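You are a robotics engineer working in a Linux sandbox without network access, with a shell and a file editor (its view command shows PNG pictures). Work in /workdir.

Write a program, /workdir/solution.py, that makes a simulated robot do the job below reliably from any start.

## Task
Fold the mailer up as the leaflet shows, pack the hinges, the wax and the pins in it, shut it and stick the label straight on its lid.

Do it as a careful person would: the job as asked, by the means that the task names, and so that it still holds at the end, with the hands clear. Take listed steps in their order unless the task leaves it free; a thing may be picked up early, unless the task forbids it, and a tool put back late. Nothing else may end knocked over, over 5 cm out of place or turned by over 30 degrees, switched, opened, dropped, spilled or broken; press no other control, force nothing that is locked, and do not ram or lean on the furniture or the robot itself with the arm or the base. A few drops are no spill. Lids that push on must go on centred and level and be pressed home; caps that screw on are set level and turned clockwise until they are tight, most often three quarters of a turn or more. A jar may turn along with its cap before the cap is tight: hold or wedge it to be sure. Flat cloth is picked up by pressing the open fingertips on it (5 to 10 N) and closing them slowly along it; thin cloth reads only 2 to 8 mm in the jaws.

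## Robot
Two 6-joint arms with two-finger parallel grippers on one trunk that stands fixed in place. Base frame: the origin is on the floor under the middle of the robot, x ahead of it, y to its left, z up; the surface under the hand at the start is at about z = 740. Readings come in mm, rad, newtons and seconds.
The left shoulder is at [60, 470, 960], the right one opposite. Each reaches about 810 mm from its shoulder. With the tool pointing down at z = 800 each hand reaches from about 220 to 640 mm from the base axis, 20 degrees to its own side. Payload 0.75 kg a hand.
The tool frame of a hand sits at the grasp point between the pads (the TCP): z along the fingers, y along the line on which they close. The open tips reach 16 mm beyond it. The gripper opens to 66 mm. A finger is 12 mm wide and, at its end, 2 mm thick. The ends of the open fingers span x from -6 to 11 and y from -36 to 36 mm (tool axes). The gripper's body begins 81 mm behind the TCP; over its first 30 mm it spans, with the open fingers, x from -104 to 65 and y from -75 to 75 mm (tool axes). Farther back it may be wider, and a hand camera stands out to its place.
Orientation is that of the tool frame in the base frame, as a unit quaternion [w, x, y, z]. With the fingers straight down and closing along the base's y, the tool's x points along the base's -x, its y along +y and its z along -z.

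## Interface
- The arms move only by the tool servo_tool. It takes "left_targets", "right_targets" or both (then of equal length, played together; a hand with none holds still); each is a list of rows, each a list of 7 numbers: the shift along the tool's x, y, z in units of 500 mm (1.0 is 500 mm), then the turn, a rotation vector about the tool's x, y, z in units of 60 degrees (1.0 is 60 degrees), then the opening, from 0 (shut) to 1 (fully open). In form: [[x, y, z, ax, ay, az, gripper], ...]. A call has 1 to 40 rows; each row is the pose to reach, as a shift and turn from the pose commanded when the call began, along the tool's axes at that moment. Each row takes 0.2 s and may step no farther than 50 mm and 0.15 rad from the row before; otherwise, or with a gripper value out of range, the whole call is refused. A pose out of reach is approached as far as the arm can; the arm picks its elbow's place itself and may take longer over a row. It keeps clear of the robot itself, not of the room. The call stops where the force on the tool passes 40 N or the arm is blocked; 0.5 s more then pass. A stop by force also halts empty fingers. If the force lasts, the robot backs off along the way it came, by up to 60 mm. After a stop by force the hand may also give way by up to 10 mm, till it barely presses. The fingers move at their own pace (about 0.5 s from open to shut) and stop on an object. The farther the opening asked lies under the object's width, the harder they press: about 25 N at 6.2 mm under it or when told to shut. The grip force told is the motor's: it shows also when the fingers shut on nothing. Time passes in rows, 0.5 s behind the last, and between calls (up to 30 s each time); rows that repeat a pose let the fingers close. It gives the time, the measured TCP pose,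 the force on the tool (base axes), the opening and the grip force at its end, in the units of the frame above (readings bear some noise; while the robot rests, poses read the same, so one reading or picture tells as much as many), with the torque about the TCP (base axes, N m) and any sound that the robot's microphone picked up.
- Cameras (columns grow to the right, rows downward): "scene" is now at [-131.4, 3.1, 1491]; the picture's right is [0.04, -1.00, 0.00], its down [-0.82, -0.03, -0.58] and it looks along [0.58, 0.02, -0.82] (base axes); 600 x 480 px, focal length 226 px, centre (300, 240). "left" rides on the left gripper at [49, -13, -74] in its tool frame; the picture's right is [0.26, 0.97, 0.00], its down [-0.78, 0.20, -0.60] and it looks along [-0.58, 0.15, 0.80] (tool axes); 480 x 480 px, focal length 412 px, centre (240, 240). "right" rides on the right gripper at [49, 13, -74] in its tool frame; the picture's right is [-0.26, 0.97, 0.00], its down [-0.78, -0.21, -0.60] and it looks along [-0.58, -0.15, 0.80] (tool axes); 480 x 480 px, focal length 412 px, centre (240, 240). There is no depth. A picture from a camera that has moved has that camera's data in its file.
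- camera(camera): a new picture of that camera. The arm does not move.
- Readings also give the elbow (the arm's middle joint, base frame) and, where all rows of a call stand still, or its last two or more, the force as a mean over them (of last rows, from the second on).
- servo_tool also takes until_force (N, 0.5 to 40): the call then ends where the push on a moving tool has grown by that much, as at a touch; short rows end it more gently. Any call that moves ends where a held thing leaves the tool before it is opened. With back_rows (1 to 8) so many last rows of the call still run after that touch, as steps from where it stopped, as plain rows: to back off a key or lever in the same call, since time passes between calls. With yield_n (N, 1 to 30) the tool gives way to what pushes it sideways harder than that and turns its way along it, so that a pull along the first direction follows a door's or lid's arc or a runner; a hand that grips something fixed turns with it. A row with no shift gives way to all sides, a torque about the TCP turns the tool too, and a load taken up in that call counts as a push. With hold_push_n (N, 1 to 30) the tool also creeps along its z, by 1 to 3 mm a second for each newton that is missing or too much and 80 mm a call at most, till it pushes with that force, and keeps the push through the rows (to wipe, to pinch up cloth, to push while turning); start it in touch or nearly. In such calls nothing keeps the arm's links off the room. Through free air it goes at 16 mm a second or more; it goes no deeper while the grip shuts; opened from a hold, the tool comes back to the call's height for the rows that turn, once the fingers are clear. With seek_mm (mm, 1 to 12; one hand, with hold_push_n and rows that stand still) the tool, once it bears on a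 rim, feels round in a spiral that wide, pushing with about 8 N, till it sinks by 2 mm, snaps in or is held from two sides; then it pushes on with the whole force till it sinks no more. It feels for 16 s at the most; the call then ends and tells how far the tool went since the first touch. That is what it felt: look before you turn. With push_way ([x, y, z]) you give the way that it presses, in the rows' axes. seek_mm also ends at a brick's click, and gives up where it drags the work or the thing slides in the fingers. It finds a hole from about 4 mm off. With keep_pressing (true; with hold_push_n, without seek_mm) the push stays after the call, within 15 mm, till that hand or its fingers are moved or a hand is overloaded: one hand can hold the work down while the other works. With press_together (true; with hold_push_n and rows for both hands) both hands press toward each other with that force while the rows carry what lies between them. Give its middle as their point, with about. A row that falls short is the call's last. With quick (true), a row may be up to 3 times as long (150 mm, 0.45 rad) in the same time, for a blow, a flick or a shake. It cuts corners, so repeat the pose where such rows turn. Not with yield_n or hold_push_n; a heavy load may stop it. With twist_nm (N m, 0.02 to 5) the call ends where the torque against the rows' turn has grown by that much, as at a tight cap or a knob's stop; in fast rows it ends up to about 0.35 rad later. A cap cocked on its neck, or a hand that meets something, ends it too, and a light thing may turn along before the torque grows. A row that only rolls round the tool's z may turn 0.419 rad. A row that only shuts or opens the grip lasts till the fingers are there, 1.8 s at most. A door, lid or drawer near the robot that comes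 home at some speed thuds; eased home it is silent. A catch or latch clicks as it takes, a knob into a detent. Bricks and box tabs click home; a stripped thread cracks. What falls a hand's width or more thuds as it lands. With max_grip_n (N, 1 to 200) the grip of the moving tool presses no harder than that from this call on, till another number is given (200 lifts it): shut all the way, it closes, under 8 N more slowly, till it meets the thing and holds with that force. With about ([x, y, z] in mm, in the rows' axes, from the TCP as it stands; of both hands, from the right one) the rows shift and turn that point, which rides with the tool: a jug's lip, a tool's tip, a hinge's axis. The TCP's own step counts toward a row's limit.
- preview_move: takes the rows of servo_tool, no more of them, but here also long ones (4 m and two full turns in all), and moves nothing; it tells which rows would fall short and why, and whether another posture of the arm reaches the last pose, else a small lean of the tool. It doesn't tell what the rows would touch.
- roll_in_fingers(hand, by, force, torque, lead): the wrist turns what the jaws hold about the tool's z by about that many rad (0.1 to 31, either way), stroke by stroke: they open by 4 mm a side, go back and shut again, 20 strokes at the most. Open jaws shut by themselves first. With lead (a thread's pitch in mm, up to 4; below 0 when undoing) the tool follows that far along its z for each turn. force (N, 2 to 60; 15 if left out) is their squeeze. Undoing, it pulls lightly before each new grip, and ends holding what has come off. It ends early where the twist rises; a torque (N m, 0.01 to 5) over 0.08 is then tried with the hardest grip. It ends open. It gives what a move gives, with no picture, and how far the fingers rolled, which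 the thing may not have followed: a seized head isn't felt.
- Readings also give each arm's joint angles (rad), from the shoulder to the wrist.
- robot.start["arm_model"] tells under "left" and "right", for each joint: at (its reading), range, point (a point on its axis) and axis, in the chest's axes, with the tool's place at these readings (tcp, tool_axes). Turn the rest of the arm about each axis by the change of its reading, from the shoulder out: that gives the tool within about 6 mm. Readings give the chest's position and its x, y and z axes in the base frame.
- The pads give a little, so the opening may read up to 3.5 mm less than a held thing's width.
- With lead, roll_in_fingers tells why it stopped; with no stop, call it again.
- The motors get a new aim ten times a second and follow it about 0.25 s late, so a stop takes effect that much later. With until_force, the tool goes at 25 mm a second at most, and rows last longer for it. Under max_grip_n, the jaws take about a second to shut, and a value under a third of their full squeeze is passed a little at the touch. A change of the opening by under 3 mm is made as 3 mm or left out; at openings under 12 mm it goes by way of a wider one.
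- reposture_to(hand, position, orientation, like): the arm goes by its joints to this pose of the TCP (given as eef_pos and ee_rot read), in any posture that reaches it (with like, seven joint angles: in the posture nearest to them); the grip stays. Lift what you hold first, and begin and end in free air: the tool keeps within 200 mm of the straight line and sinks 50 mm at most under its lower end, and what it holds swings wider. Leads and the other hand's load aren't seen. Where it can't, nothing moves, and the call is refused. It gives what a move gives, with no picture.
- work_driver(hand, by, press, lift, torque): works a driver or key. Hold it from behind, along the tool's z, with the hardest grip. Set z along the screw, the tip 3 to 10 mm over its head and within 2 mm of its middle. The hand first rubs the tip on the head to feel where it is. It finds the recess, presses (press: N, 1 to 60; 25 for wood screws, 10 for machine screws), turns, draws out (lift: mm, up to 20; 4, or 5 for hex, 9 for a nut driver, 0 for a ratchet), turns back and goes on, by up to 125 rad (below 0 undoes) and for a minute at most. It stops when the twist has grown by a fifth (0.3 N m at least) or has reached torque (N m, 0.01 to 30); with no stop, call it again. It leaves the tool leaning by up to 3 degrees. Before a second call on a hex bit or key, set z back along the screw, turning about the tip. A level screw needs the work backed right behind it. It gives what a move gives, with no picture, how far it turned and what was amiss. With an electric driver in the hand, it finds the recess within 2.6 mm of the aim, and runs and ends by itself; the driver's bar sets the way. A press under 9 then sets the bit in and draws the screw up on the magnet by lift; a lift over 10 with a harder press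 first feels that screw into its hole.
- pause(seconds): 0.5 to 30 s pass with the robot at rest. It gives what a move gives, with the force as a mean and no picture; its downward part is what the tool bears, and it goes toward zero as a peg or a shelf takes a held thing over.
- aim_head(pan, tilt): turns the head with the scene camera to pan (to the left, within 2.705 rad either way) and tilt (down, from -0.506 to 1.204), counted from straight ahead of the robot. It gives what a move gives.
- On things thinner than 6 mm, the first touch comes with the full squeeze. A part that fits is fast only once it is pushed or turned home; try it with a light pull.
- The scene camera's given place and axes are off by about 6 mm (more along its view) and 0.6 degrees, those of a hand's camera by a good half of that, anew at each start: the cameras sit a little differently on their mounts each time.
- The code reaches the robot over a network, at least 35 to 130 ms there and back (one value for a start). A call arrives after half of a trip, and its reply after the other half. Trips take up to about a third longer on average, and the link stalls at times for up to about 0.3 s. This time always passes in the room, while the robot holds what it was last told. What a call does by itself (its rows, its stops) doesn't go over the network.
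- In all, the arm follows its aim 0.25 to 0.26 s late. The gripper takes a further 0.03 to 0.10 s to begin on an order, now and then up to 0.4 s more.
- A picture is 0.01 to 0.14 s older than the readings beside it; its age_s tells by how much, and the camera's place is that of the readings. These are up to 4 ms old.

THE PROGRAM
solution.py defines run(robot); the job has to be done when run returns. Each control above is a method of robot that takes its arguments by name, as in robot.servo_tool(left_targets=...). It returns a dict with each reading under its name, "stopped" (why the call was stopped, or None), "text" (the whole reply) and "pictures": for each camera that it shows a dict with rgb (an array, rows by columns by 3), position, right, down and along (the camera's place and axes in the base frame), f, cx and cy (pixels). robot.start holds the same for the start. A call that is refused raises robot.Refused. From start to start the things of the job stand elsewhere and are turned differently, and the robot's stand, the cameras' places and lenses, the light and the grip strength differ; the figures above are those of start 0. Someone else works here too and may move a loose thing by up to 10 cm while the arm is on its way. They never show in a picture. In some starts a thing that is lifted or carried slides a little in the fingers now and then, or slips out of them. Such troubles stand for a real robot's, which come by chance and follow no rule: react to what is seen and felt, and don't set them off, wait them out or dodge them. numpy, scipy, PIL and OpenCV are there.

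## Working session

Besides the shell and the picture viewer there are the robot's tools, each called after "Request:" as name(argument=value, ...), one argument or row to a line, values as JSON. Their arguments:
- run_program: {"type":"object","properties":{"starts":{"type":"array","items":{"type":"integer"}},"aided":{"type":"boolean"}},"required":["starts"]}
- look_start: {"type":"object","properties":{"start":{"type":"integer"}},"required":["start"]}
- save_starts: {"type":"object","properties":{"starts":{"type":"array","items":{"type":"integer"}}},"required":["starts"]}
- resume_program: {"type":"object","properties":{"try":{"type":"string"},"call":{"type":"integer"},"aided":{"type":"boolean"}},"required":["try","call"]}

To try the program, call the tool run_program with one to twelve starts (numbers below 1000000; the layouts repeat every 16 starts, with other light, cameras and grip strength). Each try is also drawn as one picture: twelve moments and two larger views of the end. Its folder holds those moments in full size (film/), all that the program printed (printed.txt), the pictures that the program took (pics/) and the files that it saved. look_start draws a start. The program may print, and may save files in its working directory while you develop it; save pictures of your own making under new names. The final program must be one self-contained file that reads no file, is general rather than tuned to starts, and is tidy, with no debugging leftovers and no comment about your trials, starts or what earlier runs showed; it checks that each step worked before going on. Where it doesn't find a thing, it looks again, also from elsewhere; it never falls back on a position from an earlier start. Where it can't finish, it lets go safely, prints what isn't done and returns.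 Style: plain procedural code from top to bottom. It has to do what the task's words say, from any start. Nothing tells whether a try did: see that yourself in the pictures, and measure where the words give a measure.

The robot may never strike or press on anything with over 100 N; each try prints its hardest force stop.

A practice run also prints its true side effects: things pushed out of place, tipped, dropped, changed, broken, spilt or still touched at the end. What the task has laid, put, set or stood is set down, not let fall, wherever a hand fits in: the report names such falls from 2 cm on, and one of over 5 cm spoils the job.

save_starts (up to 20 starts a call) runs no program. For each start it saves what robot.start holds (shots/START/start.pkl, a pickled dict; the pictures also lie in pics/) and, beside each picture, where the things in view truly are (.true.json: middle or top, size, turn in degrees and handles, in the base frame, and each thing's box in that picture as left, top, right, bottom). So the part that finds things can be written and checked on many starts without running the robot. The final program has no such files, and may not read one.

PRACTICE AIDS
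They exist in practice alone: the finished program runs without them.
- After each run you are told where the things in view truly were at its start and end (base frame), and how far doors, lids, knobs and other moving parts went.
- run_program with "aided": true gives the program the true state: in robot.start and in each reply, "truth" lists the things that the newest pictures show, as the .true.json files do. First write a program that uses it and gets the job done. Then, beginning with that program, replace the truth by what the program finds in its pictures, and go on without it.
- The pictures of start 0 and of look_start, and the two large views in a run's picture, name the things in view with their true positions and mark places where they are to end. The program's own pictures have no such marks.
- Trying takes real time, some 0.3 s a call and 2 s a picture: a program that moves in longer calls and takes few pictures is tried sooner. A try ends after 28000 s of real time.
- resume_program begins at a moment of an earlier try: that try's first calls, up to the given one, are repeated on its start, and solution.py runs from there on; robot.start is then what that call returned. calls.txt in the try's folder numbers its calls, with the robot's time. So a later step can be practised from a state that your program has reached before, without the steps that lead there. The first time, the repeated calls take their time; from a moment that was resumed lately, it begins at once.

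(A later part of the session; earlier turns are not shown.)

```bash
cd /workdir; cat dev/p8_fold.py dev/p99_run.py dev/dbg.py
```

```text
def with_push(point, push):
    return (*point[:3], np.asarray(push, float), point[4])


def with_grip(point, width):
    return (*point[:2], width / 66, *point[3:])


def shifted(point, shift):
    return (point[0] + shift, *point[1:])


def backed(point, distance):
    return shifted(point, -distance * point[1][:, 2])


def press_on(h, point, force=12):
    travel(h, shifted(point, 60 * UP), shifted(point, 10 * UP))
    settle(h)
    move(h, point, with_push(point, -force * UP), step=5)


def lift_off(*hands, height=90):
    """Takes the push off where the hands have got to, and lifts them."""
    poses = {h: true_fk(h, joints(h)) for h in hands}
    together({h: [at(p + lift * UP, R, np.zeros(3)) for lift in (4, height)] for h, (p, R) in poses.items()}, 20)


def plan_slide(path, failures):
    """The hold that takes the mailer farthest along the path, and each hand's way points. Holds that have failed count for less."""
    best, turned = (0,), np.abs(wrap(path[:, 2] - path[0, 2])) > 0.15
    for number, (kind, hands, strains) in enumerate(slide_holds(path)):
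        jumps = np.max([np.abs(np.diff(ik(h, p, R), axis=0, prepend=ik(h, p[:1], R[:1]))).max(1) for h, (p, R, *_) in hands.items()], 0)
        n = np.argmax(np.r_[(strains > 0.99) | (jumps > 2) | (turned & (kind == 'fingers')), True])
        ways = {h: [(p[k], R[k], *rest) for k in range(n)] for h, (p, R, *rest) in hands.items()}
        best = max(best, ((n - 1) * 0.3 ** (failures.count(number) + (kind == 'fingers') / 2), -strains[:n].max(initial=0), number, kind, ways), key=lambda option: option[:2])
    if best[0] <= 0:
        raise Failed('no hand can slide the mailer on')
    return best[2:]


def drag(ways):
    """Fingertips press on the card and pull it along."""
    for h in HANDS:
        press_on(h, ways[h][0]) if h in ways else park(h)
    pulls = {h: [with_push(b, 5.5 * (b[0] - a[0]) / max(np.linalg.norm(b[0] - a[0]), 8) - 12 * UP) for a, b in zip(way, way[1:])] for h, way in ways.items()}
    count = len(next(iter(pulls.values())))
    for k in range(0, count - 1, 4):
        together({h: pull[k:min(k + 4, count - 1)] for h, pull in pulls.items()})
    follow({h: pull[-1:] for h, pull in pulls.items()}, 5)


def carry_along(h, points):
    """The jaws take a standing panel by its edge and draw the mailer along."""
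    park(other(h))
    travel(h, with_grip(backed(points[0], 45), 44), with_grip(points[0], 44))
    settle(h)
    jaws(h, 0, 15)
    move(h, *points[1:], step=12)
    settle(h)
    jaws(h, 44)
    move(h, with_grip(backed(points[-1], 40), 44))


def slide(path, failures):
    """Slides the mailer along the path, as far as one hold will take it. Tells whether that was all the way."""
    path = np.vstack([here(), path[min(len(path) - 1, 1):]])
    number, kind, ways = plan_slide(path, failures)
    (h, points), bumped = next(iter(ways.items())), False
    try:
        carry_along(h, points) if kind == 'jaws' else drag(ways)
    except Bumped:
        bumped = True
    p, R = true_fk(h, joints(h))
    reached = np.argmin([np.linalg.norm(p - p1) + 100 * np.linalg.norm(logm(R.T @ R1)) for p1, R1, *_ in points]) if bumped else len(points) - 1
    S['box'].update(zip(('x', 'y', 'yaw'), path[reached]))
    back_out() if bumped else lift_off(*ways)
    locate()
    if gap(here()[0], path[len(points) - 1]) > 0.6 * gap(path[0], path[len(points) - 1]):
        failures.append(number)
    return len(points) == len(path)


def bring(jobs, later=(), also=()):
    """Sees to it that the mailer lies where one of the jobs can be done, and those in also. Gives that job's number."""
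    there, failures = True, []
    for slides in range(16):
        strains = [job_strain(job, here())[0] for job in jobs]
        if max([min(strains)] + [job_strain(job, here())[0] for job in also if slides < 8]) < (0.93 if there else 0.6):
            return int(np.argmin(strains))
        for h in HANDS:
            park(h)
        map_things(look('scene'))
        path = route(jobs, later, also)
        if len(path) < 3 and min(strains) < 0.93:
            return int(np.argmin(strains))
        there = slide(path, failures)
    raise Failed('the mailer could not be brought to a place for the next step')


def work(what, left, action, tries=4, needed=True):
    """Goes at a step, with a new look after each go, till nothing of it is left."""
    for _ in range(tries):
        parts = left()
        if not parts:
            return
        try:
            action(parts)
        except (Bumped, S['robot'].Refused):
            back_out()
        locate()
    if needed and left():
        raise Failed(what)


def under(angle, *panels):
    return [panel for panel in panels if S['box'][panel] < angle]


def lying(*flaps):
    """Those of the flaps whose free edge lies too low for a fingertip to get under it."""
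    heights = rims(S['box'])[0][:, 2] - TABLE
    return [flap for flap in flaps if heights[RIM_OWNER == flap].max() < 11]


def pinch_up(flaps):
    """Pinches a flat flap's edge against the card, and tips the hand so that the edge lifts and stays a little raised."""
    flap = flaps[bring([[pinch_ways(flap)] for flap in flaps], {'tuck': [back_job()], 'front': [front_job()]}.get(flaps[0], [ear_job('back ear' + end) for end in '-+']))]
    h, way = choose([pinch_ways(flap)])
    (p, R0, _, _, tip), _, (_, R1, _, _, _) = room(way)
    out, spin, span = crease(flap)[1], logm(R0.T @ R1) / 38, max(PANELS[flap][3] + 7.5, 58)
    foot = p + R0 @ tip + (0, 2, -2, 3.5, -3.5)[S['pinched'].count(flap) % 5] * out
    S['pinched'].append(flap)

    def tipped(point, degrees, width, grip, force):
        """The inner fingertip at a point; with a negative width, the outer one."""
        return at(point, R0 @ expm(spin * degrees), tip * [1, width / 66, 1], grip / 66, -force * UP)

    def feel(point, degrees, width):
        move(h, *[tipped(point + lift * UP, degrees, width, 66, force) for lift, force in ((4, 0), (0, 0), (0, 6))], step=6)
        height = where(h, tip * [1, width / 66, 1])[2]
        move(h, tipped(point + 4 * UP, degrees, width, 66, 0))
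        return height

    park(other(h))
    travel(h, tipped(foot + 72 * out + 5 * UP, -7, -66, 66, 0))
    settle(h)
    table, foot[2] = feel(foot + 72 * out - 3 * UP, -7, -66), feel(foot, 8, 66)
    level = np.clip(2.4 - np.degrees((foot[2] - table) / 66), -3, 3)
    move(h, tipped(foot + 5 * UP, level, 66, 66, 0), step=6)
    settle(h)
    move(h, tipped(foot, level, 66, 66, 0), tipped(foot, level, 66, 66, 6), step=4)
    jaws(h, span, 25)
    foot[:2], S['aim'][h] = where(h, tip * [1, span / 66, 1])[:2], joints(h)
    move(h, *[tipped(foot, level, span, span, force) for force in (6, 20)])
    S['trim'][h] = (S['aim'][h] - joints(h)) * [0, 0, 0, 1, 0, 0]
    w = jaws(h, span - 8, 10) + 1.5
    note_pinch(level, foot[2], table, w)
    move(h, *[tipped(foot, level + a, w, w - 8, 20) for a in (1, 2, 3, 4, 6, 9, 13, 17)], tipped(foot, 23, w - 1, w - 8, 20), tipped(foot, 38, w - 2, w - 8, 16))
    held = S['reply'][h + '_gripper_force'] > 2.5
    wait(6 if held else 0.5)
    move(h, tipped(foot, 24, w - 1, w - 8, 14), *[tipped(foot, 24, min(w + 7, 66), min(w + 7, 66), force) for force in (12, 6)])
    S['trim'][h] = np.zeros(6)
    lift_off(h, height=60)
    expect({flap: 18.0 if held else 1.0})


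def lift_flaps(*flaps):
    work('a flap would not lift off the table', lambda: lying(*flaps), pinch_up, 3 + 2 * len(flaps))


def follow(ways, most):
    """Takes hands through their way points against springy loads: what a hand falls short, it makes up by pushing, up to a force."""
    extra, stages = {h: np.zeros(3) for h in ways}, list(zip(*ways.values()))
    for k, goals in enumerate(stages):
        for _ in range(5 if k == len(stages) - 1 else 2):
            together({h: [with_push(goal, goal[3] + extra[h])] for h, goal in zip(ways, goals)})
            worst = 0
            for h, (p, R, _, _, tip) in zip(ways, goals):
                short, J = p + R @ tip - where(h, tip), jacobian(h, S['aim'][h], tip)[:3]
                short[2] *= short[2] > 0 or where(h, tip)[2] > TABLE + 10
                short -= np.clip(short, -1.2, 1.2)
                push = extra[h] + 800 * np.linalg.solve(J / STIFFNESS @ J.T, short)
                extra[h], worst = push * most / max(np.linalg.norm(push), most), max(worst, np.linalg.norm(short))
            if worst < (1.5 if k == len(stages) - 1 else 4):
                break


def stroke(h, points, most=5):
    follow({h: points}, most)


def take_up(job):
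    """The other hand holds the mailer down, and the working hand goes to the beginning of its way."""
    h, way, holder = choose(job)
    points, holder = room(way), room(holder)
    park(h)
    press_on(other(h), holder[0], 15)
    travel(h, shifted(points[0], 15 * UP), points[0])
    settle(h)
    return h, points, holder


def draw_back(h, *points):
    move(h, *[with_push(point, (0, 0, 0)) for point in points], step=15)
    park(h)
    lift_off(other(h))


def fold_back(_):
    """Folds the back wall well past upright, since card springs back; the holding hand meanwhile bends the lid out of the way."""
    lift_flaps('tuck')
    bring([back_job()], [[pinch_ways('front')], front_job()])
    raised = S['box']['back'] > 17
    h, points, holder = take_up([[way[12 * raised:] for way in back_ways()], back_job()[1]])
    expect({'back': 86.0, 'lid': -35.0, 'back ear-': -20.0, 'back ear+': -20.0}, {'back': 45.0, 'lid': 3.0, 'back ear-': 0.0, 'back ear+': 0.0})
    if not raised:
        stroke(h, points[1:9])
        wait(6)
        move(h, *points[9:13], step=18)
    move(h, *points[-8:-6], step=12)
    stroke(h, points[-6:], 10)
    move(other(h), with_push(holder[1], -12 * UP), step=8)
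    wait(8)
    draw_back(h, points[-4], points[-7], points[-8])


def fold_front(_):
    lift_flaps('front')
    bring([front_job()])
    h, points, _ = take_up(front_job())
    expect({'front': 88.0}, {'front': 55.0})
    stroke(h, points[1:], 10)
    wait(8)
    draw_back(h, points[7], points[6], shifted(points[6], 25 * crease('front')[1]))


def fold_ear(ears):
    ready = [ear for ear in ears if ear.startswith('back') or 'back ear' + ear[-1] not in ears]
    ear = ready[bring([ear_job(ear) for ear in ready], [ear_job(ear) for ear in ears if ear not in ready] + [roll_job('-'), roll_job('+')])]
    h, points, _ = take_up(ear_job(ear))
    expect({ear: 87.0, ear.split()[0]: S['box'][ear.split()[0]] - 3}, {ear: 45.0})
    stroke(h, points[1:], 4)
    wait(8)
    draw_back(h, points[6], points[5], points[3])


def square_up(_):
    """Draws the ears of one end together, which sets the front and back walls upright."""
    bring([[square_ways()]])
    h, way = choose([square_ways()])
    park(other(h))
    press_on(h, room(way)[0], 10)
    jaws(h, 36, 10)
    lift_off(h)
    expect({'front': 85.0, 'back': 85.0})


def unrolled():
    return [end for end in '-+' if S['box']['outer' + end] < 78 or S['box']['top' + end] + S['box']['inner' + end] < 155]


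def roll_side(ends):
    """One hand rolls the side over and pins it by its ridge; the other squeezes the inner wall upright; then the ridge is pressed till the tabs click."""
    lift_flaps(*['inner' + end for end in ends])
    if len(under(15, 'outer-', 'outer+')) == 2:
        bring([roll_job(end) for end in ends], also=[[square_ways()]])
        work('the walls lean out', lambda: under(84, 'front', 'back'), square_up, 1, needed=False)
    ends = [end for end in ends if S['box']['outer' + end] > 15] or ends
    end = ends[bring([roll_job(end) for end in ends], [wing_job('-'), wing_job('+')] * (len(unrolled()) == 1))]
    h, points, helper = take_up(roll_job(end))
    g, (pin, ridge), clicks = other(h), points[-2:], S['clicks']
    move(h, *points[1:8], step=12)
    settle(h)
    sprung = {'outer' + end: 50.0, 'top' + end: 58.0, 'inner' + end: 35.0}
    home = {panel + end: 90.0 for panel in ('outer', 'top', 'inner', 'front ear', 'back ear')}
    expect(sprung, dict(sprung, **{'top' + end: 30.0, 'inner' + end: 90.0}), home)
    stroke(h, points[8:-2])
    move(h, pin, step=9)
    if np.linalg.norm((where(h, pin[4]) - pin[0] - pin[1] @ pin[4]) / [18, 18, 10]) > 1:
        raise Bumped('the finger is not on the ridge')
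    lift_off(g, height=15)
    move(g, *helper[1:4], max_grip_n=15)
    settle(g)
    move(g, *helper[4:6], step=9)
    for pin in (pin, ridge, ridge):
        lock_side(h, pin, ridge, helper)
        if S['clicks'] > clicks:
            expect(dict(home, front=88.0, back=88.0), sprung)
            break
    jaws(g, 50)
    lift_off(g, height=60)
    lift_off(h, height=40)
    park(g)


def lock_side(h, pin, ridge, helper):
    """The helping hand takes the side over from the pinning one and squeezes it; the pinning one comes back to press."""
    g, clicks, over = other(h), S['clicks'], with_push(shifted(ridge, 14 * UP), 0 * UP)
    move(h, pin, step=9)
    move(g, helper[6], step=9, max_grip_n=15)
    move(h, *[with_push(backed(shifted(pin, 14 * UP), distance), 0 * UP) for distance in (0, 60)], step=12)
    move(g, helper[7], step=9)
    move(g, with_grip(helper[8], 12), step=5, max_grip_n=30)
    move(g, with_grip(helper[9], max(jaws(g, 0, 30) - 2, 6)), step=9, max_grip_n=6)
    move(h, backed(over, 60), over, step=15)
    settle(h)
    move(h, with_push(ridge, 0 * UP), step=3)
    for force in range(8, 27, 2):
        move(h, with_push(ridge, ridge[3] * [0.25, 0.25, 0] - force * UP), step=5)
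        if S['clicks'] >= clicks + 2 or S['reply'][h + '_force'][2] > 31:
            break


def turn_flap(h, points):
    """Takes a flap of the lid in the jaws, turns it through the way points and holds it there for a while."""
    travel(h, with_push(with_grip(backed(points[0], 50), 48), 0 * UP), with_push(with_grip(points[0], 48), 0 * UP))
    settle(h)
    jaws(h, 0, 20)
    stroke(h, points[1:])
    wait(3)


def fold_wing(wings):
    wing = wings[bring([wing_job(wing[-1]) for wing in wings], [pack_job(), tuck_job(), shut_job(), label_job()])]
    h, way, holder = choose(wing_job(wing[-1]))
    points = room(way)
    park(h)
    press_on(other(h), room(holder)[0])
    turn_flap(h, points[:7])
    move(h, points[5], points[4], step=12)
    jaws(h, 24)
    move(h, with_grip(backed(points[4], 55), 24), with_grip(points[7], 24), points[7], points[8], step=15)
    settle(h)
    stroke(h, points[9:])
    wait(5)
    move(h, *points[12:8:-1], step=6)
    draw_back(h, points[8], points[7])
    expect({wing: 90.0, 'lid': S['box']['lid'] - 1}, {wing: 60.0})


def fold_tuck(_):
    """The last step at which the mailer can still be moved, so its place has to suit those that follow."""
    bring([tuck_job()], also=[shut_job(), label_job()] if S['box']['lid'] < -10 else [])
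    h, way = choose(tuck_job())
    points = room(way)
    park(other(h))
    turn_flap(h, points[:7])
    stroke(h, points[7:])
    move(h, with_push(points[-1], 0 * UP))
    jaws(h, 30)
    move(h, with_push(with_grip(backed(points[-1], 55), 30), 0 * UP))
< truncated lines 353-379 >
...id_press_ways()])
    points = room(way)
    park(other(h))
    travel(h, points[0])
    settle(h)
    stroke(h, points[1:], 12)
    lift_off(h)
    expect({'lid': 90.0, 'tuck': 88.0})


def run(robot):
    begin(robot)
    S['box'] = dict(S['seen'], x=420.0, y=100.0, yaw=0.0)
    try:
        calibrate('left')
        clear_table()
        if len(blank_views('right')[0]) < 100:
            locate()
            bring([middle_job()], [[pinch_ways('tuck')], back_job()])
        calibrate('right')
        find_label()
        locate()
        work('the back wall does not stand', lambda: under(70, 'back'), fold_back)
        work('the back wall leans out', lambda: under(81, 'back'), fold_back, 1, needed=False)
        work('the front wall does not stand', lambda: under(70, 'front'), fold_front)
        work('the front wall leans out', lambda: under(84, 'front'), fold_front, 2, needed=False)
        lift_flaps('inner-', 'inner+')
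        work('an ear does not stay in', lambda: under(65, 'back ear-', 'front ear-', 'back ear+', 'front ear+'), fold_ear, 10)
        work('a side wall does not lock', unrolled, roll_side, 7)
        S['fast'] = ['front', 'back', 'outer-', 'outer+']
        S['box'].update({panel: 90.0 for panel in S['fast']})
        work('a wing of the lid does not stay in', lambda: under(79, 'wing-', 'wing+'), fold_wing, 6)
        for name in SLOTS:
            pack(name)
        locate()
        work('the tuck flap does not stay bent', lambda: under(48, 'tuck'), fold_tuck)
        work('the lid does not stay shut', lambda: under(78, 'lid'), tuck_in)
        press_lid()
        locate()
        stick_label()
        print('Done: the mailer is folded, packed, shut and labelled.')
    except (Failed, Bumped, robot.Refused) as reason:
        print('Not done, from this step on:', reason)
    back_out()


import pickle, time, traceback
np.set_printoptions(precision=1, suppress=True, linewidth=250)
NAMES = {'front wall': 'front', 'back wall': 'back', 'lid': 'lid', 'tuck flap': 'tuck'}
for a_, b_ in (('left ', '-'), ('right ', '+')):
    NAMES.update({a_ + k: v + b_ for k, v in {'front ear': 'front ear', 'back ear': 'back ear', 'outer wall': 'outer', 'wall top': 'top', 'inner wall': 'inner', 'lid wing': 'wing'}.items()})
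D = dict(depth=0, t0=time.time(), peek=True, sync=True, nv=0)
def log(*a):
    with open('log.txt', 'a') as f: print('%4d' % getattr(S.get('robot'), 'n', 0), ' ' * D['depth'], *a, file=f)
def note(reply):
    S.setdefault('T', {}).update({t['name']: t for t in reply.get('truth', [])})
    if reply.get('truth'):
        S['fresh'] = {t['name'] for t in reply['truth']}; S.setdefault('age', {}).update({t['name']: getattr(S.get('robot'), 'n', 0) for t in reply['truth']})
def true_box():
    T = S.get('T', {}); box = dict(S['box'], **{k: T['mailer ' + n]['now'] for n, k in NAMES.items() if 'mailer ' + n in T})
    m, age = T.get('mailer'), S.get('age', {})
    if m and min(age.get('mailer %s wall top' % k, 0) for k in ('left', 'right')) > age.get('mailer', 0) and box['outer-'] > 80 and box['outer+'] > 80:
        a, b = (np.array(T['mailer %s wall top' % k]['centre'][:2]) for k in ('left', 'right'))
        m = dict(centre=(a + b) / 2, yaw=np.degrees(np.arctan2(*(b - a)[::-1])), tilt=0)
    if m: box.update(x=m['centre'][0], y=m['centre'][1], yaw=np.radians(m['yaw']), tilt=m['tilt'])
    return box
def fresh(k, within=6):
    return any(v == k and S['robot'].n - S.get('age', {}).get('mailer ' + n, -99) <= within for n, v in NAMES.items())
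def sync():
    if D['sync']: S['box'].update({k: v for k, v in true_box().items() if k in PANELS and fresh(k)})
def truth(cam='scene'):
    S['robot'].camera(camera=cam)
SHORT = lambda k: k.replace('front ', 'f').replace('back ', 'b').replace('outer', 'o').replace('inner', 'i').replace('top', 't').replace('wing', 'w').replace('ear', 'e')
def state(b=None):
    t = b is None; b = b or true_box()
    return '(%.0f %.0f %.0f%s) ' % (b['x'], b['y'], np.degrees(wrap(b['yaw'])), ' t%d' % b['tilt'] if b.get('tilt') else '') + ' '.join('%s%s%.0f' % (SHORT(k), ':' if not t or fresh(k) else '?', b[k]) for k in PANELS if abs(b[k]) > 3.5 and not (k[-1] in '+-' and k[:4] != 'wing' and b['outer' + k[-1]] > 85 and b['inner' + k[-1]] > 84 and k[:5] != 'inner'))
def brief(h, tag='', pt=TIP):
    p, R = aimed(h); M = rot_z(S['box']['yaw'])
    log(tag, h[0], 'e', np.round(M.T @ (where(h, pt) - p - R @ pt)).astype(int), 'F', np.round(M.T @ np.array(S['reply'][h + '_force'])).astype(int), 'g', round(S['reply'][h + '_gripper_width']), round(S['reply'][h + '_gripper_force']), state())
class Counted:
    def __init__(self, robot, n): self.robot, self.n, self.start, self.Refused = robot, n, robot.start, robot.Refused
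    def __getattr__(self, name):
        def call(**k):
            try: r = getattr(self.robot, name)(**k)
            except self.Refused as e: log('REFUSED', e); raise
            self.n += 1
            note(r)
            if name == 'camera': D['raw'] = r['pictures'][k['camera']]['rgb']
            snd = [x for x in r['text'].split('\n') if 'sound' in x or 'click' in x or 'heard' in x or 'short by' in x]
            if snd or r.get('stopped'): log('!', r.get('stopped'), str(snd)[:160])
            return r
        return call
def mark(name):
    pickle.dump((S['robot'].n, {k: v for k, v in S.items() if k not in ('robot', 'reply', 'heights', 'bulk', 'table', 'free')}, {k: S[k].astype(np.int16) for k in ('heights', 'bulk', 'table', 'free') if k in S}), __import__('gzip').open('mark_%d.pkl' % S['robot'].n, 'wb'))
def restore(robot, run, n):
    import glob, gzip
    folder = glob.glob('/workdir/runs/%s*' % run)[0]
    k = max(k for k in (int(f.split('_')[-1][:-4]) for f in glob.glob(folder + '/mark_*.pkl')) if k <= n)
    _, s, m = pickle.load(gzip.open(folder + '/mark_%d.pkl' % k, 'rb'))
    S.update(s, robot=Counted(robot, n), reply=getattr(robot, 'start', None)); S.update({k: v.astype(np.float32 if k in ('heights', 'bulk') else np.uint8) for k, v in m.items()})
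    S.setdefault('fast', []); S.setdefault('bent', {h: np.zeros(6) for h in HANDS})
    if k < n:
        S['box'].update(pickle.load(open(folder + '/views_%04d.pkl' % n, 'rb'))['got'])
        for h in HANDS if S['reply'] else (): take_stock(h)
def shot(h, name, box=None):
    v = look(h); im = np.ascontiguousarray(np.asarray(v['raw'], np.uint8)[..., ::-1])
    for k, sh in SHAPES.items():
        R, p = placed(k, box); P = np.c_[sh, np.zeros(len(sh))] @ R.T + p
        for a, b in zip(P, np.roll(P, -1, 0)):
            L = np.linspace(a, b, 12); L = L[(L - v['eye']) @ v['axes'][:, 2] > 15]
            if len(L) > 1: cv2.polylines(im, [np.round(project(v, L).clip(-3000, 3000) * 16).astype(np.int32)], False, (0, 0, 255), 1, cv2.LINE_AA, 4)
    for g in HANDS:
        for s in (-1, 1): cv2.circle(im, tuple(np.round(project(v, where(g, TIP + [0, s * S['reply'][g + '_gripper_width'] / 2, 0])).clip(-3000, 3000)).astype(int).tolist()), 3, (255, 255, 0), 1)
    cv2.putText(im, name, (5, 20), 0, 0.6, (255, 0, 0), 2); cv2.imwrite('shot_%04d.png' % S['robot'].n, im)
    return v
def lab():
    L = S['T'].get('label'); b = true_box()
    return L and ('label' + '?' * ('label' not in S['fresh']), rot_z(-b['yaw']) @ (np.array(L['centre']) - [b['x'], b['y'], TABLE]), round(wrap(L['yaw'] - np.degrees(b['yaw']), 360)), L['tilt'])
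def hook(name, before=None, after=None, nest=True):
    f = globals()[name]
    def g(*a, **k):
        if before: before(*a, **k)
        D['depth'] += nest
        try: r = f(*a, **k)
        except (Failed, Bumped) as e: log('X', name, e); raise
        finally: D['depth'] -= nest
        if after: after(r, *a, **k)
        return r
    globals()[name] = g
def _step(name):
    def before(*a, **k): mark(name); log(name.upper(), *[x for x in a if isinstance(x, (str, list))], 't=%d' % (time.time() - D['t0']))
    hook(name, before)
for n_ in 'calibrate clear_table pinch_up fold_back fold_front fold_ear square_up roll_side pack fold_wing fold_tuck tuck_in press_lid stick_label press_label back_out'.split(): _step(n_)
def _look(view, name): view['raw'] = D.get('raw')
hook('look', after=_look)
def _premeasure(views, guesses): D['prior'] = dict(S['box']); D['guesses'] = [dict(g) for g in guesses]
def _measured(ok, views, guesses):
    b, box = true_box(), S['box']; D['nv'] += 1
    keep = [dict({k: v[k] for k in ('name', 'f', 'centre', 'given', 'joints', 'eye', 'axes')}, jpg=cv2.imencode('.jpg', np.asarray(v['raw'], np.uint8), [cv2.IMWRITE_JPEG_QUALITY, 95])[1]) for v in views]
    pickle.dump(dict(views=keep, prior=D['prior'], guesses=D['guesses'], fast=S['fast'], true=b, fresh=[k for k in PANELS if fresh(k)], cal=S['cal'], mount=S['mount'], items=S['items'], got=dict(box)), open('views_%04d.pkl' % S['robot'].n, 'wb'))
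    off = ' '.join('%s%+.0f' % (SHORT(k), box[k] - b[k]) for k in PANELS if fresh(k) and k not in locked(box) and abs(box[k] - b[k]) > 5)
    log('seen' if ok else 'UNSEEN', views[0]['name'][0], np.array([box['x'] - b['x'], box['y'] - b['y'], np.degrees(wrap(box['yaw'] - b['yaw']))]), len(views), state() if S.get('T') else state(box), off and '| ' + off)
hook('make_out', _premeasure, _measured)
hook('route', after=lambda r, *a: log('route', len(r), r[-1] * [1, 1, 57.3]))
def _plan(r, path, f):
    n = len(next(iter(r[2].values()))); log('slide', r[1], r[0], *[h[0] for h in r[2]], '%d/%d' % (n, len(path)), path[n - 1] * [1, 1, 57.3])
hook('plan_slide', after=_plan)
hook('drag', after=lambda r, ways: log('  end', *[x for h in ways for x in (np.round(where(h, ways[h][0][4]) - aimed(h)[0] - aimed(h)[1] @ ways[h][0][4]), np.round(S['push'][h]), np.round(S['reply'][h + '_force']))]))
hook('choose', after=lambda r, job: log('by', r[0], '%.2f' % job_strain(job, here())[0]))
hook('adjust', after=lambda r, learn: D.update(misfit=r) if learn else None)
hook('calibrate', after=lambda r, h: log('cal %.2f' % D['misfit'], [sum(f['name'] == h for f in p['fits']) for p in S['places']], np.degrees(S['cal'][h][:6]), S['cal'][h][6:9], S['cal'][h][12:15]), nest=False)
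def _item(r, name):
    t = S['T'].get(name); log('item', name, r[0][:2], r[1][2], t and (r[0][:2] - t['centre'][:2], round(wrap(np.degrees(r[0][2]) - t['yaw'], 180)), t['foot_top_z'], t['tilt']), in_box_frame(item_corners(*r)).mean(0)[:2] if in_mailer(r) else '')
hook('find_item', after=_item)
hook('item_in', after=lambda r, view, name: r[1] > 2.5 and log('item?', name, round(r[1], 1)))
hook('shift_item', lambda name, item, grasp, target: log('shift', name, '%.2f %.2f' % (ease(grasp), ease(target)), target[0]))
hook('jaws', after=lambda r, h, w, *a: w == 0 and log('grip', h[0], r, S['reply'][h + '_gripper_force']))
def _stroke(r, h, points, *a):
    if D['peek'] and S.get('T'): truth()
    brief(h, 'stroke %.0fN' % np.linalg.norm(S['push'][h]), points[-1][4])
hook('stroke', after=_stroke)
def _label(r):
    L = S['T'].get('label'); log('label', S['label'] * [1, 1, 57.3], L and (S['label'][:2] - L['centre'][:2], round(wrap(np.degrees(S['label'][2]) - L['yaw'], 360), 1)), len(S['label_grips']))
hook('find_label', after=_label)
hook('peel_label', lambda grip: log('peel', grip, S['label_grips'][grip]))
hook('label_error', after=lambda r, c: log('label off', rot_z(-S['box']['yaw']) @ r[0], round(r[1], 1), lab()))
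hook('snap', after=lambda r, *a: r[1] < 0.6 and log('snap share', r[1]))
_run, _begin = run, begin
def begin(robot):
    _begin(robot); note(robot.start)
def run(robot):
    try: _run(Counted(robot, 0))
    except Exception: log(traceback.format_exc()); raise
    log('END t=%d' % (time.time() - D['t0']), state() if S.get('T') else '', lab() if S.get('T') else '')
def go_on(robot, options):
    """options: (try, call, keyword of the line of run to begin with)"""
    import glob
    for name, n, word in options:
        line = open(glob.glob('/workdir/runs/%s*' % name)[0] + '/calls.txt').read().split('\n')[n - 1].split()
        if abs(float(line[1]) - robot.start['t']) < 0.3: break
    else: raise Exception('no such moment %s' % robot.start['t'])
    restore(robot, name, n); note(robot.start); log('RESUME', name, n)
    src = open('/workdir/dev/p99_run.py').read(); body = src[src.index('    try:'):].split('\n')
    k = next(i for i, l in enumerate(body) if word in l)
    try: exec('if 1:\n' + '\n'.join(body[:1] + body[k:]), dict(globals(), robot=robot))
    except Exception: log(traceback.format_exc()); raise
    log('END t=%d' % (time.time() - D['t0']), state() if S.get('T') else '', lab() if S.get('T') else '')
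_work = work
def work(what, left, action, tries=4, needed=True):
    return _work(what, left, action, min(tries, len(left()) + D.get('spare', 9)), needed)
WATCH = {'roll_side': 'helper', 'fold_wing': 'scene', 'fold_tuck': 'scene', 'tuck_in': 'scene', 'press_lid': 'scene'}
def _watching(name):
    f = globals()[name]
    def g(*a):
        D['watch'] = name; D['hand'] = None
        try: return f(*a)
        finally: D['watch'] = None
    globals()[name] = g
for n_ in WATCH: _watching(n_)
def _quiet(name):
    f = globals()[name]
    def g(*a, **k):
        w, D['watch'] = D.get('watch'), None
        try: return f(*a, **k)
        finally: D['watch'] = w
    globals()[name] = g
for n_ in 'bring locate lift_flaps take_up lift_off travel press_on draw_back back_out settle'.split(): _quiet(n_)
hook('choose', after=lambda r, job: D.update(hand=r[0]), nest=False)
def _watch(tag):
    if not (D.get('watch') and D.get('hand') and S.get('T')): return
    h = D['hand']; before = true_box()
    truth(other(h) if WATCH[D['watch']] == 'helper' else 'scene')
    b = true_box(); M, o = placed('floor'); out = []
    for g in (h, other(h)):
        if where(g)[2] < TABLE + 260: out += [g[0], np.round(M.T @ (where(g) - o)).astype(int), np.round(M.T @ (where(g) - aimed(g)[0] - aimed(g)[1] @ TIP)).astype(int), 'F', np.round(M.T @ np.array(S['reply'][g + '_force'])).astype(int), 'g%.0f/%.0f' % (S['reply'][g + '_gripper_width'], S['reply'][g + '_gripper_force'])]
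    keys = [k for k in PANELS if (k[:3] in ('out', 'top', 'inn') and 3 < b['outer' + k[-1]]) == (D['watch'] == 'roll_side') and (k[:3] in ('out', 'top', 'inn')) == (D['watch'] == 'roll_side') and 'ear' not in k and k not in ('front', 'back') and fresh(k, 0)]
    log('w', tag, *out, '|', np.round(M.T @ [b['x'] - S['box']['x'], b['y'] - S['box']['y'], 0])[:2].astype(int), round(np.degrees(wrap(b['yaw'] - S['box']['yaw']))), *['%s%.0f' % (SHORT(k), b[k]) for k in keys])
hook('together', after=lambda r, *a: D.get('watch') != 'roll_side' and _watch('t'), nest=False)
hook('move', after=lambda r, *a, **k: _watch('m'), nest=False)
hook('jaws', after=lambda r, *a: _watch('j'), nest=False)
def note_pinch(level, card, table, w): log('pinch level %.1f card %.1f table %.1f w %.1f g %.1f' % (level, card - TABLE, table - TABLE, w, S['reply'][D.get('by') + '_gripper_force']), np.round(S['reply'][D.get('by') + '_force']))
hook('choose', after=lambda r, job: D.update(by=r[0]), nest=False)
```

```bash
cd /workdir; sed -n 350,380p dev/p8_fold.py; cat dev/p9_pack.py dev/p91_label.py
```

```text
    move(h, with_push(points[-1], 0 * UP))
    jaws(h, 30)
    move(h, with_push(with_grip(backed(points[-1], 55), 30), 0 * UP))
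    expect({'lid': 3.0, 'tuck': 58.0})


def tuck_in(_):
    """One hand holds the lid half shut while the other bends the flap under it; then the lid is rocked down with the flap behind the front wall."""
    h, way, cradle = choose(shut_job(S['box']['lid'], S['box']['tuck']))
    g, points, cradle = other(h), room(way), room(cradle)
    park(h)
    travel(g, backed(cradle[0], 110))
    travel(h, points[0])
    settle(h)
    expect({'lid': 86.0, 'tuck': 88.0}, {'lid': 51.0, 'tuck': 54.0}, {'lid': 28.0, 'tuck': 58.0})
    stroke(h, points[1:5])
    move(g, backed(cradle[0], 12), step=12)
    settle(g)
    move(g, cradle[0], step=4)
    move(h, points[5], step=6)
    follow({h: points[6:9], g: cradle[:1] * 3}, 14)
    follow({h: [with_push(point, S['push'][h]) for point in points[9:]], g: [with_push(point, S['push'][g]) for point in cradle[1:4]]}, 10)
    together({h: [with_push(backed(points[-1], 40), 0 * UP)], g: [with_push(cradle[3], S['push'][g] * UP)]})
    stroke(g, [with_push(point, S['push'][g] * 10 / max(np.linalg.norm(S['push'][g]), 10)) for point in cradle[4:]], 8)
    move(g, backed(cradle[-1], 30))
    park(g)


def press_lid():
    h, way = choose([lid_press_ways()])
    points = room(way)


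SLOTS = {'wax': 0, 'hinges': -45, 'pins': 46}


def item_searches(name):
    """Where to look for a small box: where it was last, where the scene camera shows its colour, in the mailer, then all over."""
    if name in S['items']:
        yield S['items'][name][0][:2]
    for h in HANDS:
        park(h)
    yield from item_spots(look('scene'), name)
    yield here()[0, :2]
    yield from (np.array([x, y]) for y in (430, 580, 280, 130) for x in (320, 450, 580))


def find_item(name):
    """Finds a small box by the left hand's camera from straight above it."""
    park('right')
    for target in item_searches(name):
        for _ in range(3):
            item, miss = item_in(look_down('left', np.r_[target, TABLE + 20], 260), name)
            if item is None:
                break
            if miss < 3.2 + 3 * in_mailer(item) and np.linalg.norm(item[0][:2] - target) < 45:
                S['items'][name] = item
                return item
            target = item[0][:2]
    raise Failed('the %s cannot be found' % name)


def grasp_at(place, size, R):
    """The fingertips round a small box, with the tool turned by R in the box's own frame."""
    return at([*place[:2], TABLE + place[3] + size[2] - 12], rot_z(place[2]) @ R, grip=(size[1] + 18) / 66)


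def ease(*points):
    return max(strain('left', np.array([p, p + 70 * UP]), np.array([R, R]), heights=False) for p, R, *_ in points)


def low_over(size):
    """A rule for travel that carries a small box no higher than the things on the way ask for."""
    heights, points = S['heights'].copy(), rims(S['box'])[0]
    column, row = np.round(cells(points)).astype(int).T
    np.maximum.at(heights, (row, column), points[:, 2] - TABLE)
    heights = cv2.dilate(np.maximum(heights, 26), disk(10))
    parts = np.vstack([BODY, [(x, y, 30 + size[2] - 26) for x in (-40, 0, 40) for y in (-20, 20)]])
    return lambda p, R: (TABLE + 16 + height_at(p + parts @ R.T, heights) - (p + parts @ R.T)[:, 2]).max()


def shift_item(name, item, grasp, target):
    """Takes a small box from one way point to another. Where it has been moved or is lost on the way, the hand just rises."""
    h, size = 'left', item[1]
    travel(h, shifted(grasp, 45 * UP))
    settle(h)
    view, top = look(h), item_corners(*item)[:4]
    inside = project(view, np.vstack([top.mean(0), 0.6 * top.mean(0) + 0.4 * top]))
    if np.nanmean(sample(item_mask(view, name, 50).astype(np.float32), inside)) < 0.7:
        return
    move(h, grasp, step=10)
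    settle(h)
    if abs(jaws(h, 0, 12) - size[1]) < 6:
        target = with_grip(target, 0)
        travel(h, shifted(target, 62 * UP), lift=low_over(size))
        for height in (28, 0):
            settle(h)
            if S['reply'][h + '_gripper_width'] > size[1] - 8:
                move(h, shifted(target, height * UP), step=7)
        S['items'][name] = np.r_[where(h)[:2], item[0][2] + np.arctan2(*(target[1] @ grasp[1].T)[1::-1, 0]), 0], size
    jaws(h, size[1] + 5)
    move(h, at(where(h) + 75 * UP, aimed(h)[1]), step=10)


def draw_nearer(item):
    """Presses the fingertips on a small box that cannot be taken where it lies, and drags it toward the middle of the hand's reach."""
    top = item_corners(*item)[:4].mean(0)
    x, y, _ = shoulder('left') - top
    R = lean(np.degrees(np.arctan2(y, x)), np.interp(np.hypot(x, y), (400, 620), (85, 52)), 180)
    drag({'left': [at(top + k * np.sign(np.hypot(x, y) - 400) * unit([x, y, 0]), R, np.array([6.0, 0, 16]), 0) for k in range(0, 91, 15)]})
    lift_off('left')


def set_aside(name, item):
    """Sets a small box down on a free spot at the left, if there is one."""
    for h in HANDS:
        park(h)
    map_things(look('scene'))
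    reach, (place, size) = np.hypot(MAP_X - 60, MAP_Y - 470), item
    free = (cv2.erode(S['free'] * S['table'], disk(15)) > 0) & (reach > 270) & (reach < 520) & (MAP_Y > 480)
    if free.any():
        k = np.where(free, np.minimum(MAP_Y, 640) - 0.4 * np.abs(MAP_X - 400), -np.inf).argmax()
        turns = [(rot_z(half) @ turn([0, 1, 0], pitch) @ DOWN, abs(pitch) / 100) for half in (0, np.pi) for pitch in (0, -15, 15, -30, 30)]
        R, _ = min(turns, key=lambda option: max(ease(grasp_at(place, size, option[0])), 0.5) + option[1])
        targets = [(grasp_at((MAP_X.flat[k], MAP_Y.flat[k], yaw, 0), size, R), abs(np.sin(yaw)) / 2) for yaw in np.radians(range(0, 360, 15))]
        target, _ = min(targets, key=lambda option: max(ease(option[0]), 0.6) + option[1] + 9 * (ease(option[0]) > 0.95))
        if ease(grasp_at(place, size, R), target) < 1:
            shift_item(name, item, grasp_at(place, size, R), target)
        elif not in_mailer(item):
            draw_nearer(item)


def clear_table():
    """Sets the small boxes that lie near the blank farther left, so that it has room to turn."""
    for name in ITEMS:
        find_item(name)
    for name in sorted(ITEMS, key=lambda name: -S['items'][name][0][1]):
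        for _ in range(3):
            if S['items'][name][0][1] < 470:
                set_aside(name, S['items'][name])
                find_item(name)


def slot_ways(name, size):
    """A small box in the jaws, set down across the mailer's floor."""
    return [[at([SLOTS[name], 2, size[2] - 10], lean(-90, elevation, roll), grip=0)] for elevation, roll in ((90, 0), (80, 0), (70, 0), (70, 180))]


def pack_job():
    return [[sum(ways, []) for ways in zip(*[slot_ways(name, ITEMS[name]) for name in SLOTS])], 'left']


def packed(name):
    corners = in_box_frame(item_corners(*S['items'][name]))
    return abs(corners[:, 0].mean() - SLOTS[name]) < 10 and np.abs(corners[:, 1]).max() < 55


def pack(name):
    """Puts a small box into its slot, and looks whether it lies there."""
    for tries in range(6):
        place, size = item = find_item(name)
        if packed(name):
            return
        if tries:
            locate('left')
        bring([pack_job()], [tuck_job(), shut_job(), label_job()])
        pairs = [(grasp_at(place, size, rot_z(half) @ way[0][1]), room(way)[0]) for way in slot_ways(name, size) for half in (-np.pi / 2, np.pi / 2)]
        try:
            grasp, target = min(pairs, key=lambda pair: ease(*pair))
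            park('right')
            shift_item(name, item, grasp, target) if ease(grasp) < 1 else set_aside(name, item)
        except (Bumped, S['robot'].Refused):
            back_out()
    raise Failed('the %s could not be packed' % name)


LABEL = np.array([(-45, -35, 0), (45, -35, 0), (45, 35, 0), (-45, 35, 0)], float)
LABEL_SPOT = np.array([20, 1.75, 56.5])


def snap(view, image, corners, spread, reaches):
    """Shifts and turns the corners of a convex thing till its outline lies where the image falls off. Also gives the share of the outline found."""
    middle, x = corners.mean(0), np.zeros(6)

    def moved(x):
        return middle + (corners - middle) @ expm(x[3:] * np.radians(spread[3:])).T + x[:3] * spread[:3]

    for reach in reaches:
        ends = cv2.convexHull(project(view, moved(x)).astype(np.float32), returnPoints=False).ravel()
        a, b, t = np.repeat(ends, 16), np.repeat(np.roll(ends, -1), 16), np.tile(np.linspace(0.08, 0.92, 16), len(ends))[:, None]

        def outline(x):
            pixels = project(view, moved(x))
            return pixels[a] + t * (pixels[b] - pixels[a]), pixels[b] - pixels[a]

        points, along = outline(x)
        n, steps = along[:, ::-1] * [1, -1] / np.linalg.norm(along, axis=1, keepdims=True), np.arange(-reach - 1.5, reach + 1.6, 0.5)
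        line = sample(image, points[:, None] + n[:, None] * steps[:, None])
        drop = np.nan_to_num(line[:, :-6] - line[:, 6:])
        target, found = points + n * steps[3 + drop.argmax(1)][:, None], drop.max(1) > 0.15
        fit = least_squares(lambda x: np.r_[((outline(x)[0] - target) * n).sum(1)[found], x], x, loss='cauchy', f_scale=max(reach / 5, 0.7), max_nfev=20)
        x = fit.x
    return moved(x), (np.abs(fit.fun[:-6]) < 1.5).sum() / len(a)


def whiteness(view, radius=9):
    """How light the darkest colour is, with print closed over."""
    return cv2.morphologyEx(np.log(view['rgb'].min(2)), cv2.MORPH_CLOSE, disk(radius))


def peel_way(azimuth, roll, corner, first, last):
    """The jaws take a free corner of the label and turn it back over the feeder's edge, since it only peels at a wide angle."""
    stages = [(a, a, 7 + a / 50) for a in np.linspace(first, last, 7)] + [(last, 116, 15), (last, 116, 24), (70, 105, 60), (55, 95, 100)]
    way = [at([corner, -11 - radius * np.cos(np.radians(a)), 72 + radius * np.sin(np.radians(a))], lean(azimuth, 0, roll, -tilt), grip=0) for tilt, a, radius in stages]
    return [backed(way[0], 35)] + way


def lay_way(azimuth, roll, corner):
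    """The label in the jaws slopes down to its far edge, and lies flat once the fingertips are near the lid."""
    return [at(LABEL_SPOT + [corner, -18, lift], lean(azimuth, 0, roll, -22), grip=0) for lift in (52, 8)]


def label_grips():
    """The ways in which the right hand can peel the label off the feeder, with their prices."""
    grips, bulk, S['bulk'] = {}, S['bulk'], 0 * S['bulk']
    for azimuth in range(-150, -29, 15):
        for roll in ROLLS:
            for corner in (-35, 35):
                for first, last in ((28, 110), (42, 110), (28, 97), (42, 97)):
                    way, grip = peel_way(azimuth, roll, corner, first, last), (azimuth, roll, corner)
                    worst = strain_at('right', way, S['label'][None])[0]
                    if worst < 0.95 and (azimuth + 90) * corner > -1200:
                        grips[grip] = min(grips.get(grip, (9,)), (max(worst, 0.5) + (110 - last) / 25 + first / 200 + abs(azimuth + 90) / 300, first, last))
    S['bulk'] = bulk
    best = min(grips.values(), default=(0,))[0]
    return {grip: price for grip, price in grips.items() if price[0] < best + 0.45}


def rub_ways():
    """The shut fingertips on the label: first on its middle, then at its corners."""
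    poses = [(azimuth, elevation, roll) for azimuth in (90, 110, 70, 130, 50) for elevation in (62, 74) for roll in ROLLS]
    return [sum(hold_ways([(*LABEL_SPOT[:2] + place, azimuth, elevation, [roll]) for place in [(0, 12), *LABEL[:, :2]]], 0, 56), []) for azimuth, elevation, roll in poses]


def lid_holds():
    return hold_ways([(-62, -15, azimuth, elevation, ROLLS) for azimuth in (-90, -115, -140) for elevation in (58, 70)], 0, 56)


def label_job():
    return [[lay_way(*grip) for grip in S['label_grips']], rub_ways(), 'right']


def white_patch(view, height, near, within):
    """The place and the turn (give or take a half turn) of the label-sized white patch that lies at a height near a point."""
    white = from_above(view, whiteness(view, 1 if view['name'] == 'scene' else 9), height)
    white = np.where(np.hypot(MAP_X - near[0], MAP_Y - near[1]) < within, white, 0)
    count, blobs, stats, middles = cv2.connectedComponentsWithStats(cv2.morphologyEx((white > white.max() - 0.25).astype(np.uint8), cv2.MORPH_OPEN, disk(1)))
    for k in sorted(range(1, count), key=lambda k: abs(stats[k, 4] * CELL ** 2 - 6300)):
        (x, y), (a, b), angle = cv2.minAreaRect(np.c_[MAP_X[blobs == k], MAP_Y[blobs == k]].astype(np.float32))
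        if 65 < max(a, b) < 115 and 45 < min(a, b) < 90:
            return np.array([x, y, np.radians(angle + 90 * (a < b))])


def find_label():
    """Where the label lies on its feeder; the dark feeder tells which edge is the free one."""
    for h in HANDS:
        park(h)
    rough = white_patch(look('scene'), 75, (420, -260), 230)
    for target in ([] if rough is None else [rough[:2]] * 2) + [(x, y) for y in (-230, -330) for x in (420, 320, 520)]:
        view = look_down('right', np.r_[target, TABLE + 75], 230)
        place = white_patch(view, 75, target, 130)
        if place is not None:
            sides = [np.nanmean(sample(view['light'], project(view, np.array([(u, v, 75) for u in (-30, 0, 30)]) @ rot_z(place[2]).T + [*place[:2], TABLE]))) for v in (-50, 50)]
            corners = LABEL @ rot_z(place[2] + np.pi * (sides[0] < sides[1])).T + [*place[:2], TABLE + 75]
            corners, share = snap(view, whiteness(view), corners, np.array([20, 20, 3, 0.5, 0.5, 15]), (14, 7, 3))
            along = corners[1] + corners[2] - corners[0] - corners[3]
            if share > 0.5:
                S['label'] = np.r_[corners.mean(0)[:2], np.arctan2(along[1], along[0])]
                S['label_grips'] = label_grips()
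                return
    raise Failed('the label cannot be found on its feeder')


def peel_label(grip):
    """Peels the label off, and tells whether the dark feeder shows where it was."""
    h, (_, first, last), feeder = 'right', S['label_grips'][grip], dict(zip(('x', 'y', 'yaw'), S['label']))
    points = room(peel_way(*grip, first, last), feeder)
    travel(h, with_grip(points[0], 40))
    settle(h)
    move(h, with_grip(points[1], 40), step=6)
    settle(h)
    jaws(h, 0)
    move(h, *points[2:], step=5)
    view = look(h)
    bed = project(view, np.array([spot('floor', u, v, 73.5, feeder) for u in range(-30, 31, 10) for v in (5, 15, 25)]))
    return np.mean(sample(whiteness(view), bed, 0) > np.log(view['level'])) < 0.5


def refit(view):
    """Corrects the mailer's place from one close view."""
    new_place()
    add_fit(fit_view(view, S['box'], (8, 4, 3)), 30, 0.3)


def label_on_lid(lift=0.0):
    M, origin = placed('floor')
    return origin + (LABEL + LABEL_SPOT + lift * UP) @ M.T


def label_error(corners):
    """How far a flat label's middle is from its spot on the lid, and by what angle it is askew."""
    M, origin = placed('floor')
    along = M.T @ (corners[1] + corners[2] - corners[0] - corners[3])
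    return (corners.mean(0) - origin - M @ LABEL_SPOT) * [1, 1, 0], np.degrees(np.arctan2(along[1], along[0]))


def lay_label(grip):
    """The right hand lays the label on the lid and steers it straight under the left hand's camera; the left fingertips then tack it."""
    h, g, (azimuth, roll, corner) = 'right', 'left', grip
    above, down = room(lay_way(*grip))
    travel(h, shifted(above, 30 * UP), above)
    settle(h)
    look_down(g, room([at(LABEL_SPOT + [0, 20, 5], DOWN, np.zeros(3))])[0][0], 240)
    held = (LABEL - [corner, -18, 0]) @ lean(azimuth, 0, roll) + TIP
    for k in range(9):
        view, (p, R) = look(g), true_fk(h, joints(h))
        refit(view)
        corners, share = snap(view, whiteness(view), p + held @ R.T, np.array([6, 6, 3, 8, 8, 10]), (30, 16, 8, 4, 3))
        corners = corners if share > 0.4 else p + held @ R.T
        held, tip = (corners - p) @ R, where(h)
        flat = tip + (corners - tip) @ expm(np.cross(unit(np.cross(corners[1] - corners[0], corners[3] - corners[0])), UP)).T
        off, skew = label_error(flat)
        if k > 1 and np.linalg.norm(off) < 4 and abs(skew) < 0.7:
            break
        straight, middle, (p, R) = turn(UP, -skew), flat.mean(0), aimed(h)
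        goal = middle - off + straight @ (tip - middle)
        goal[2] = (down[0] + down[1] @ TIP)[2]
        move(h, *[at(goal + lift * UP, straight @ R) for lift in ((30, 0) if k == 0 else (0,))], step=4)
        settle(h)
        if k == 0:
            held = (label_on_lid(4) - aimed(h)[0]) @ aimed(h)[1]
    press_on(g, room(min(rub_ways(), key=lambda way: strain_at(g, way, here())[0]))[0], 10)
    jaws(h, 8)
    p, R = aimed(h)
    move(h, at(p - 45 * R[:, 2], R, np.zeros(3)), step=5)
    lift_off(g)
    park(h)


def press_label():
    """Presses the label on with the fingertips, spot by spot from the middle outward; strokes would drag the light box along."""
    h, way, holder = choose([rub_ways(), lid_holds()])
    (M, origin), (_, R, _, _, tip) = placed('floor'), room(way)[0]

    def over(u, v, lift=0, force=0):
        return at(origin + M @ (LABEL_SPOT + [u, v, lift]), R, tip, 0, -force * UP)

    press_on(other(h), room(holder)[0])
    travel(h, over(0, 0, 10))
    settle(h)
    for u in sorted(np.linspace(-39, 39, 9), key=abs):
        move(h, over(u, -31, 9), step=15)
        settle(h)
        dabs = [over(u, v, lift, force) for v in np.linspace(-33, 29, 9) for lift, force in ((8, 0), (0, 4), (0, 7), (0, 7), (8, 0))]
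        move(h, *dabs[:-1], step=12)
        move(h, over(u, 31, 10))
    lift_off(h)
    lift_off(other(h))
    park(other(h))


def label_seen():
    """How far the label on the lid is off its spot and askew, or None if it isn't there."""
    view = look_down('left', label_on_lid().mean(0), 260)
    refit(view)
    corners, share = snap(view, whiteness(view), label_on_lid(-1), np.array([15, 15, 1.5, 1, 1, 10]), (30, 16, 8, 4, 3))
    return label_error(corners) if share > 0.5 else None


def stick_label():
    for _ in range(4):
        try:
            find_label()
            bring([label_job()])
            grip = min(S['label_grips'], key=lambda grip: S['label_grips'][grip][0] + max(strain_at('right', lay_way(*grip), here())[0], 0.5) ** 3)
            if peel_label(grip):
                lay_label(grip)
        except (Bumped, S['robot'].Refused):
            back_out()
        park('right')
        if label_seen() is not None:
            press_label()
            return
    raise Failed('the label could not be laid on the lid')
```

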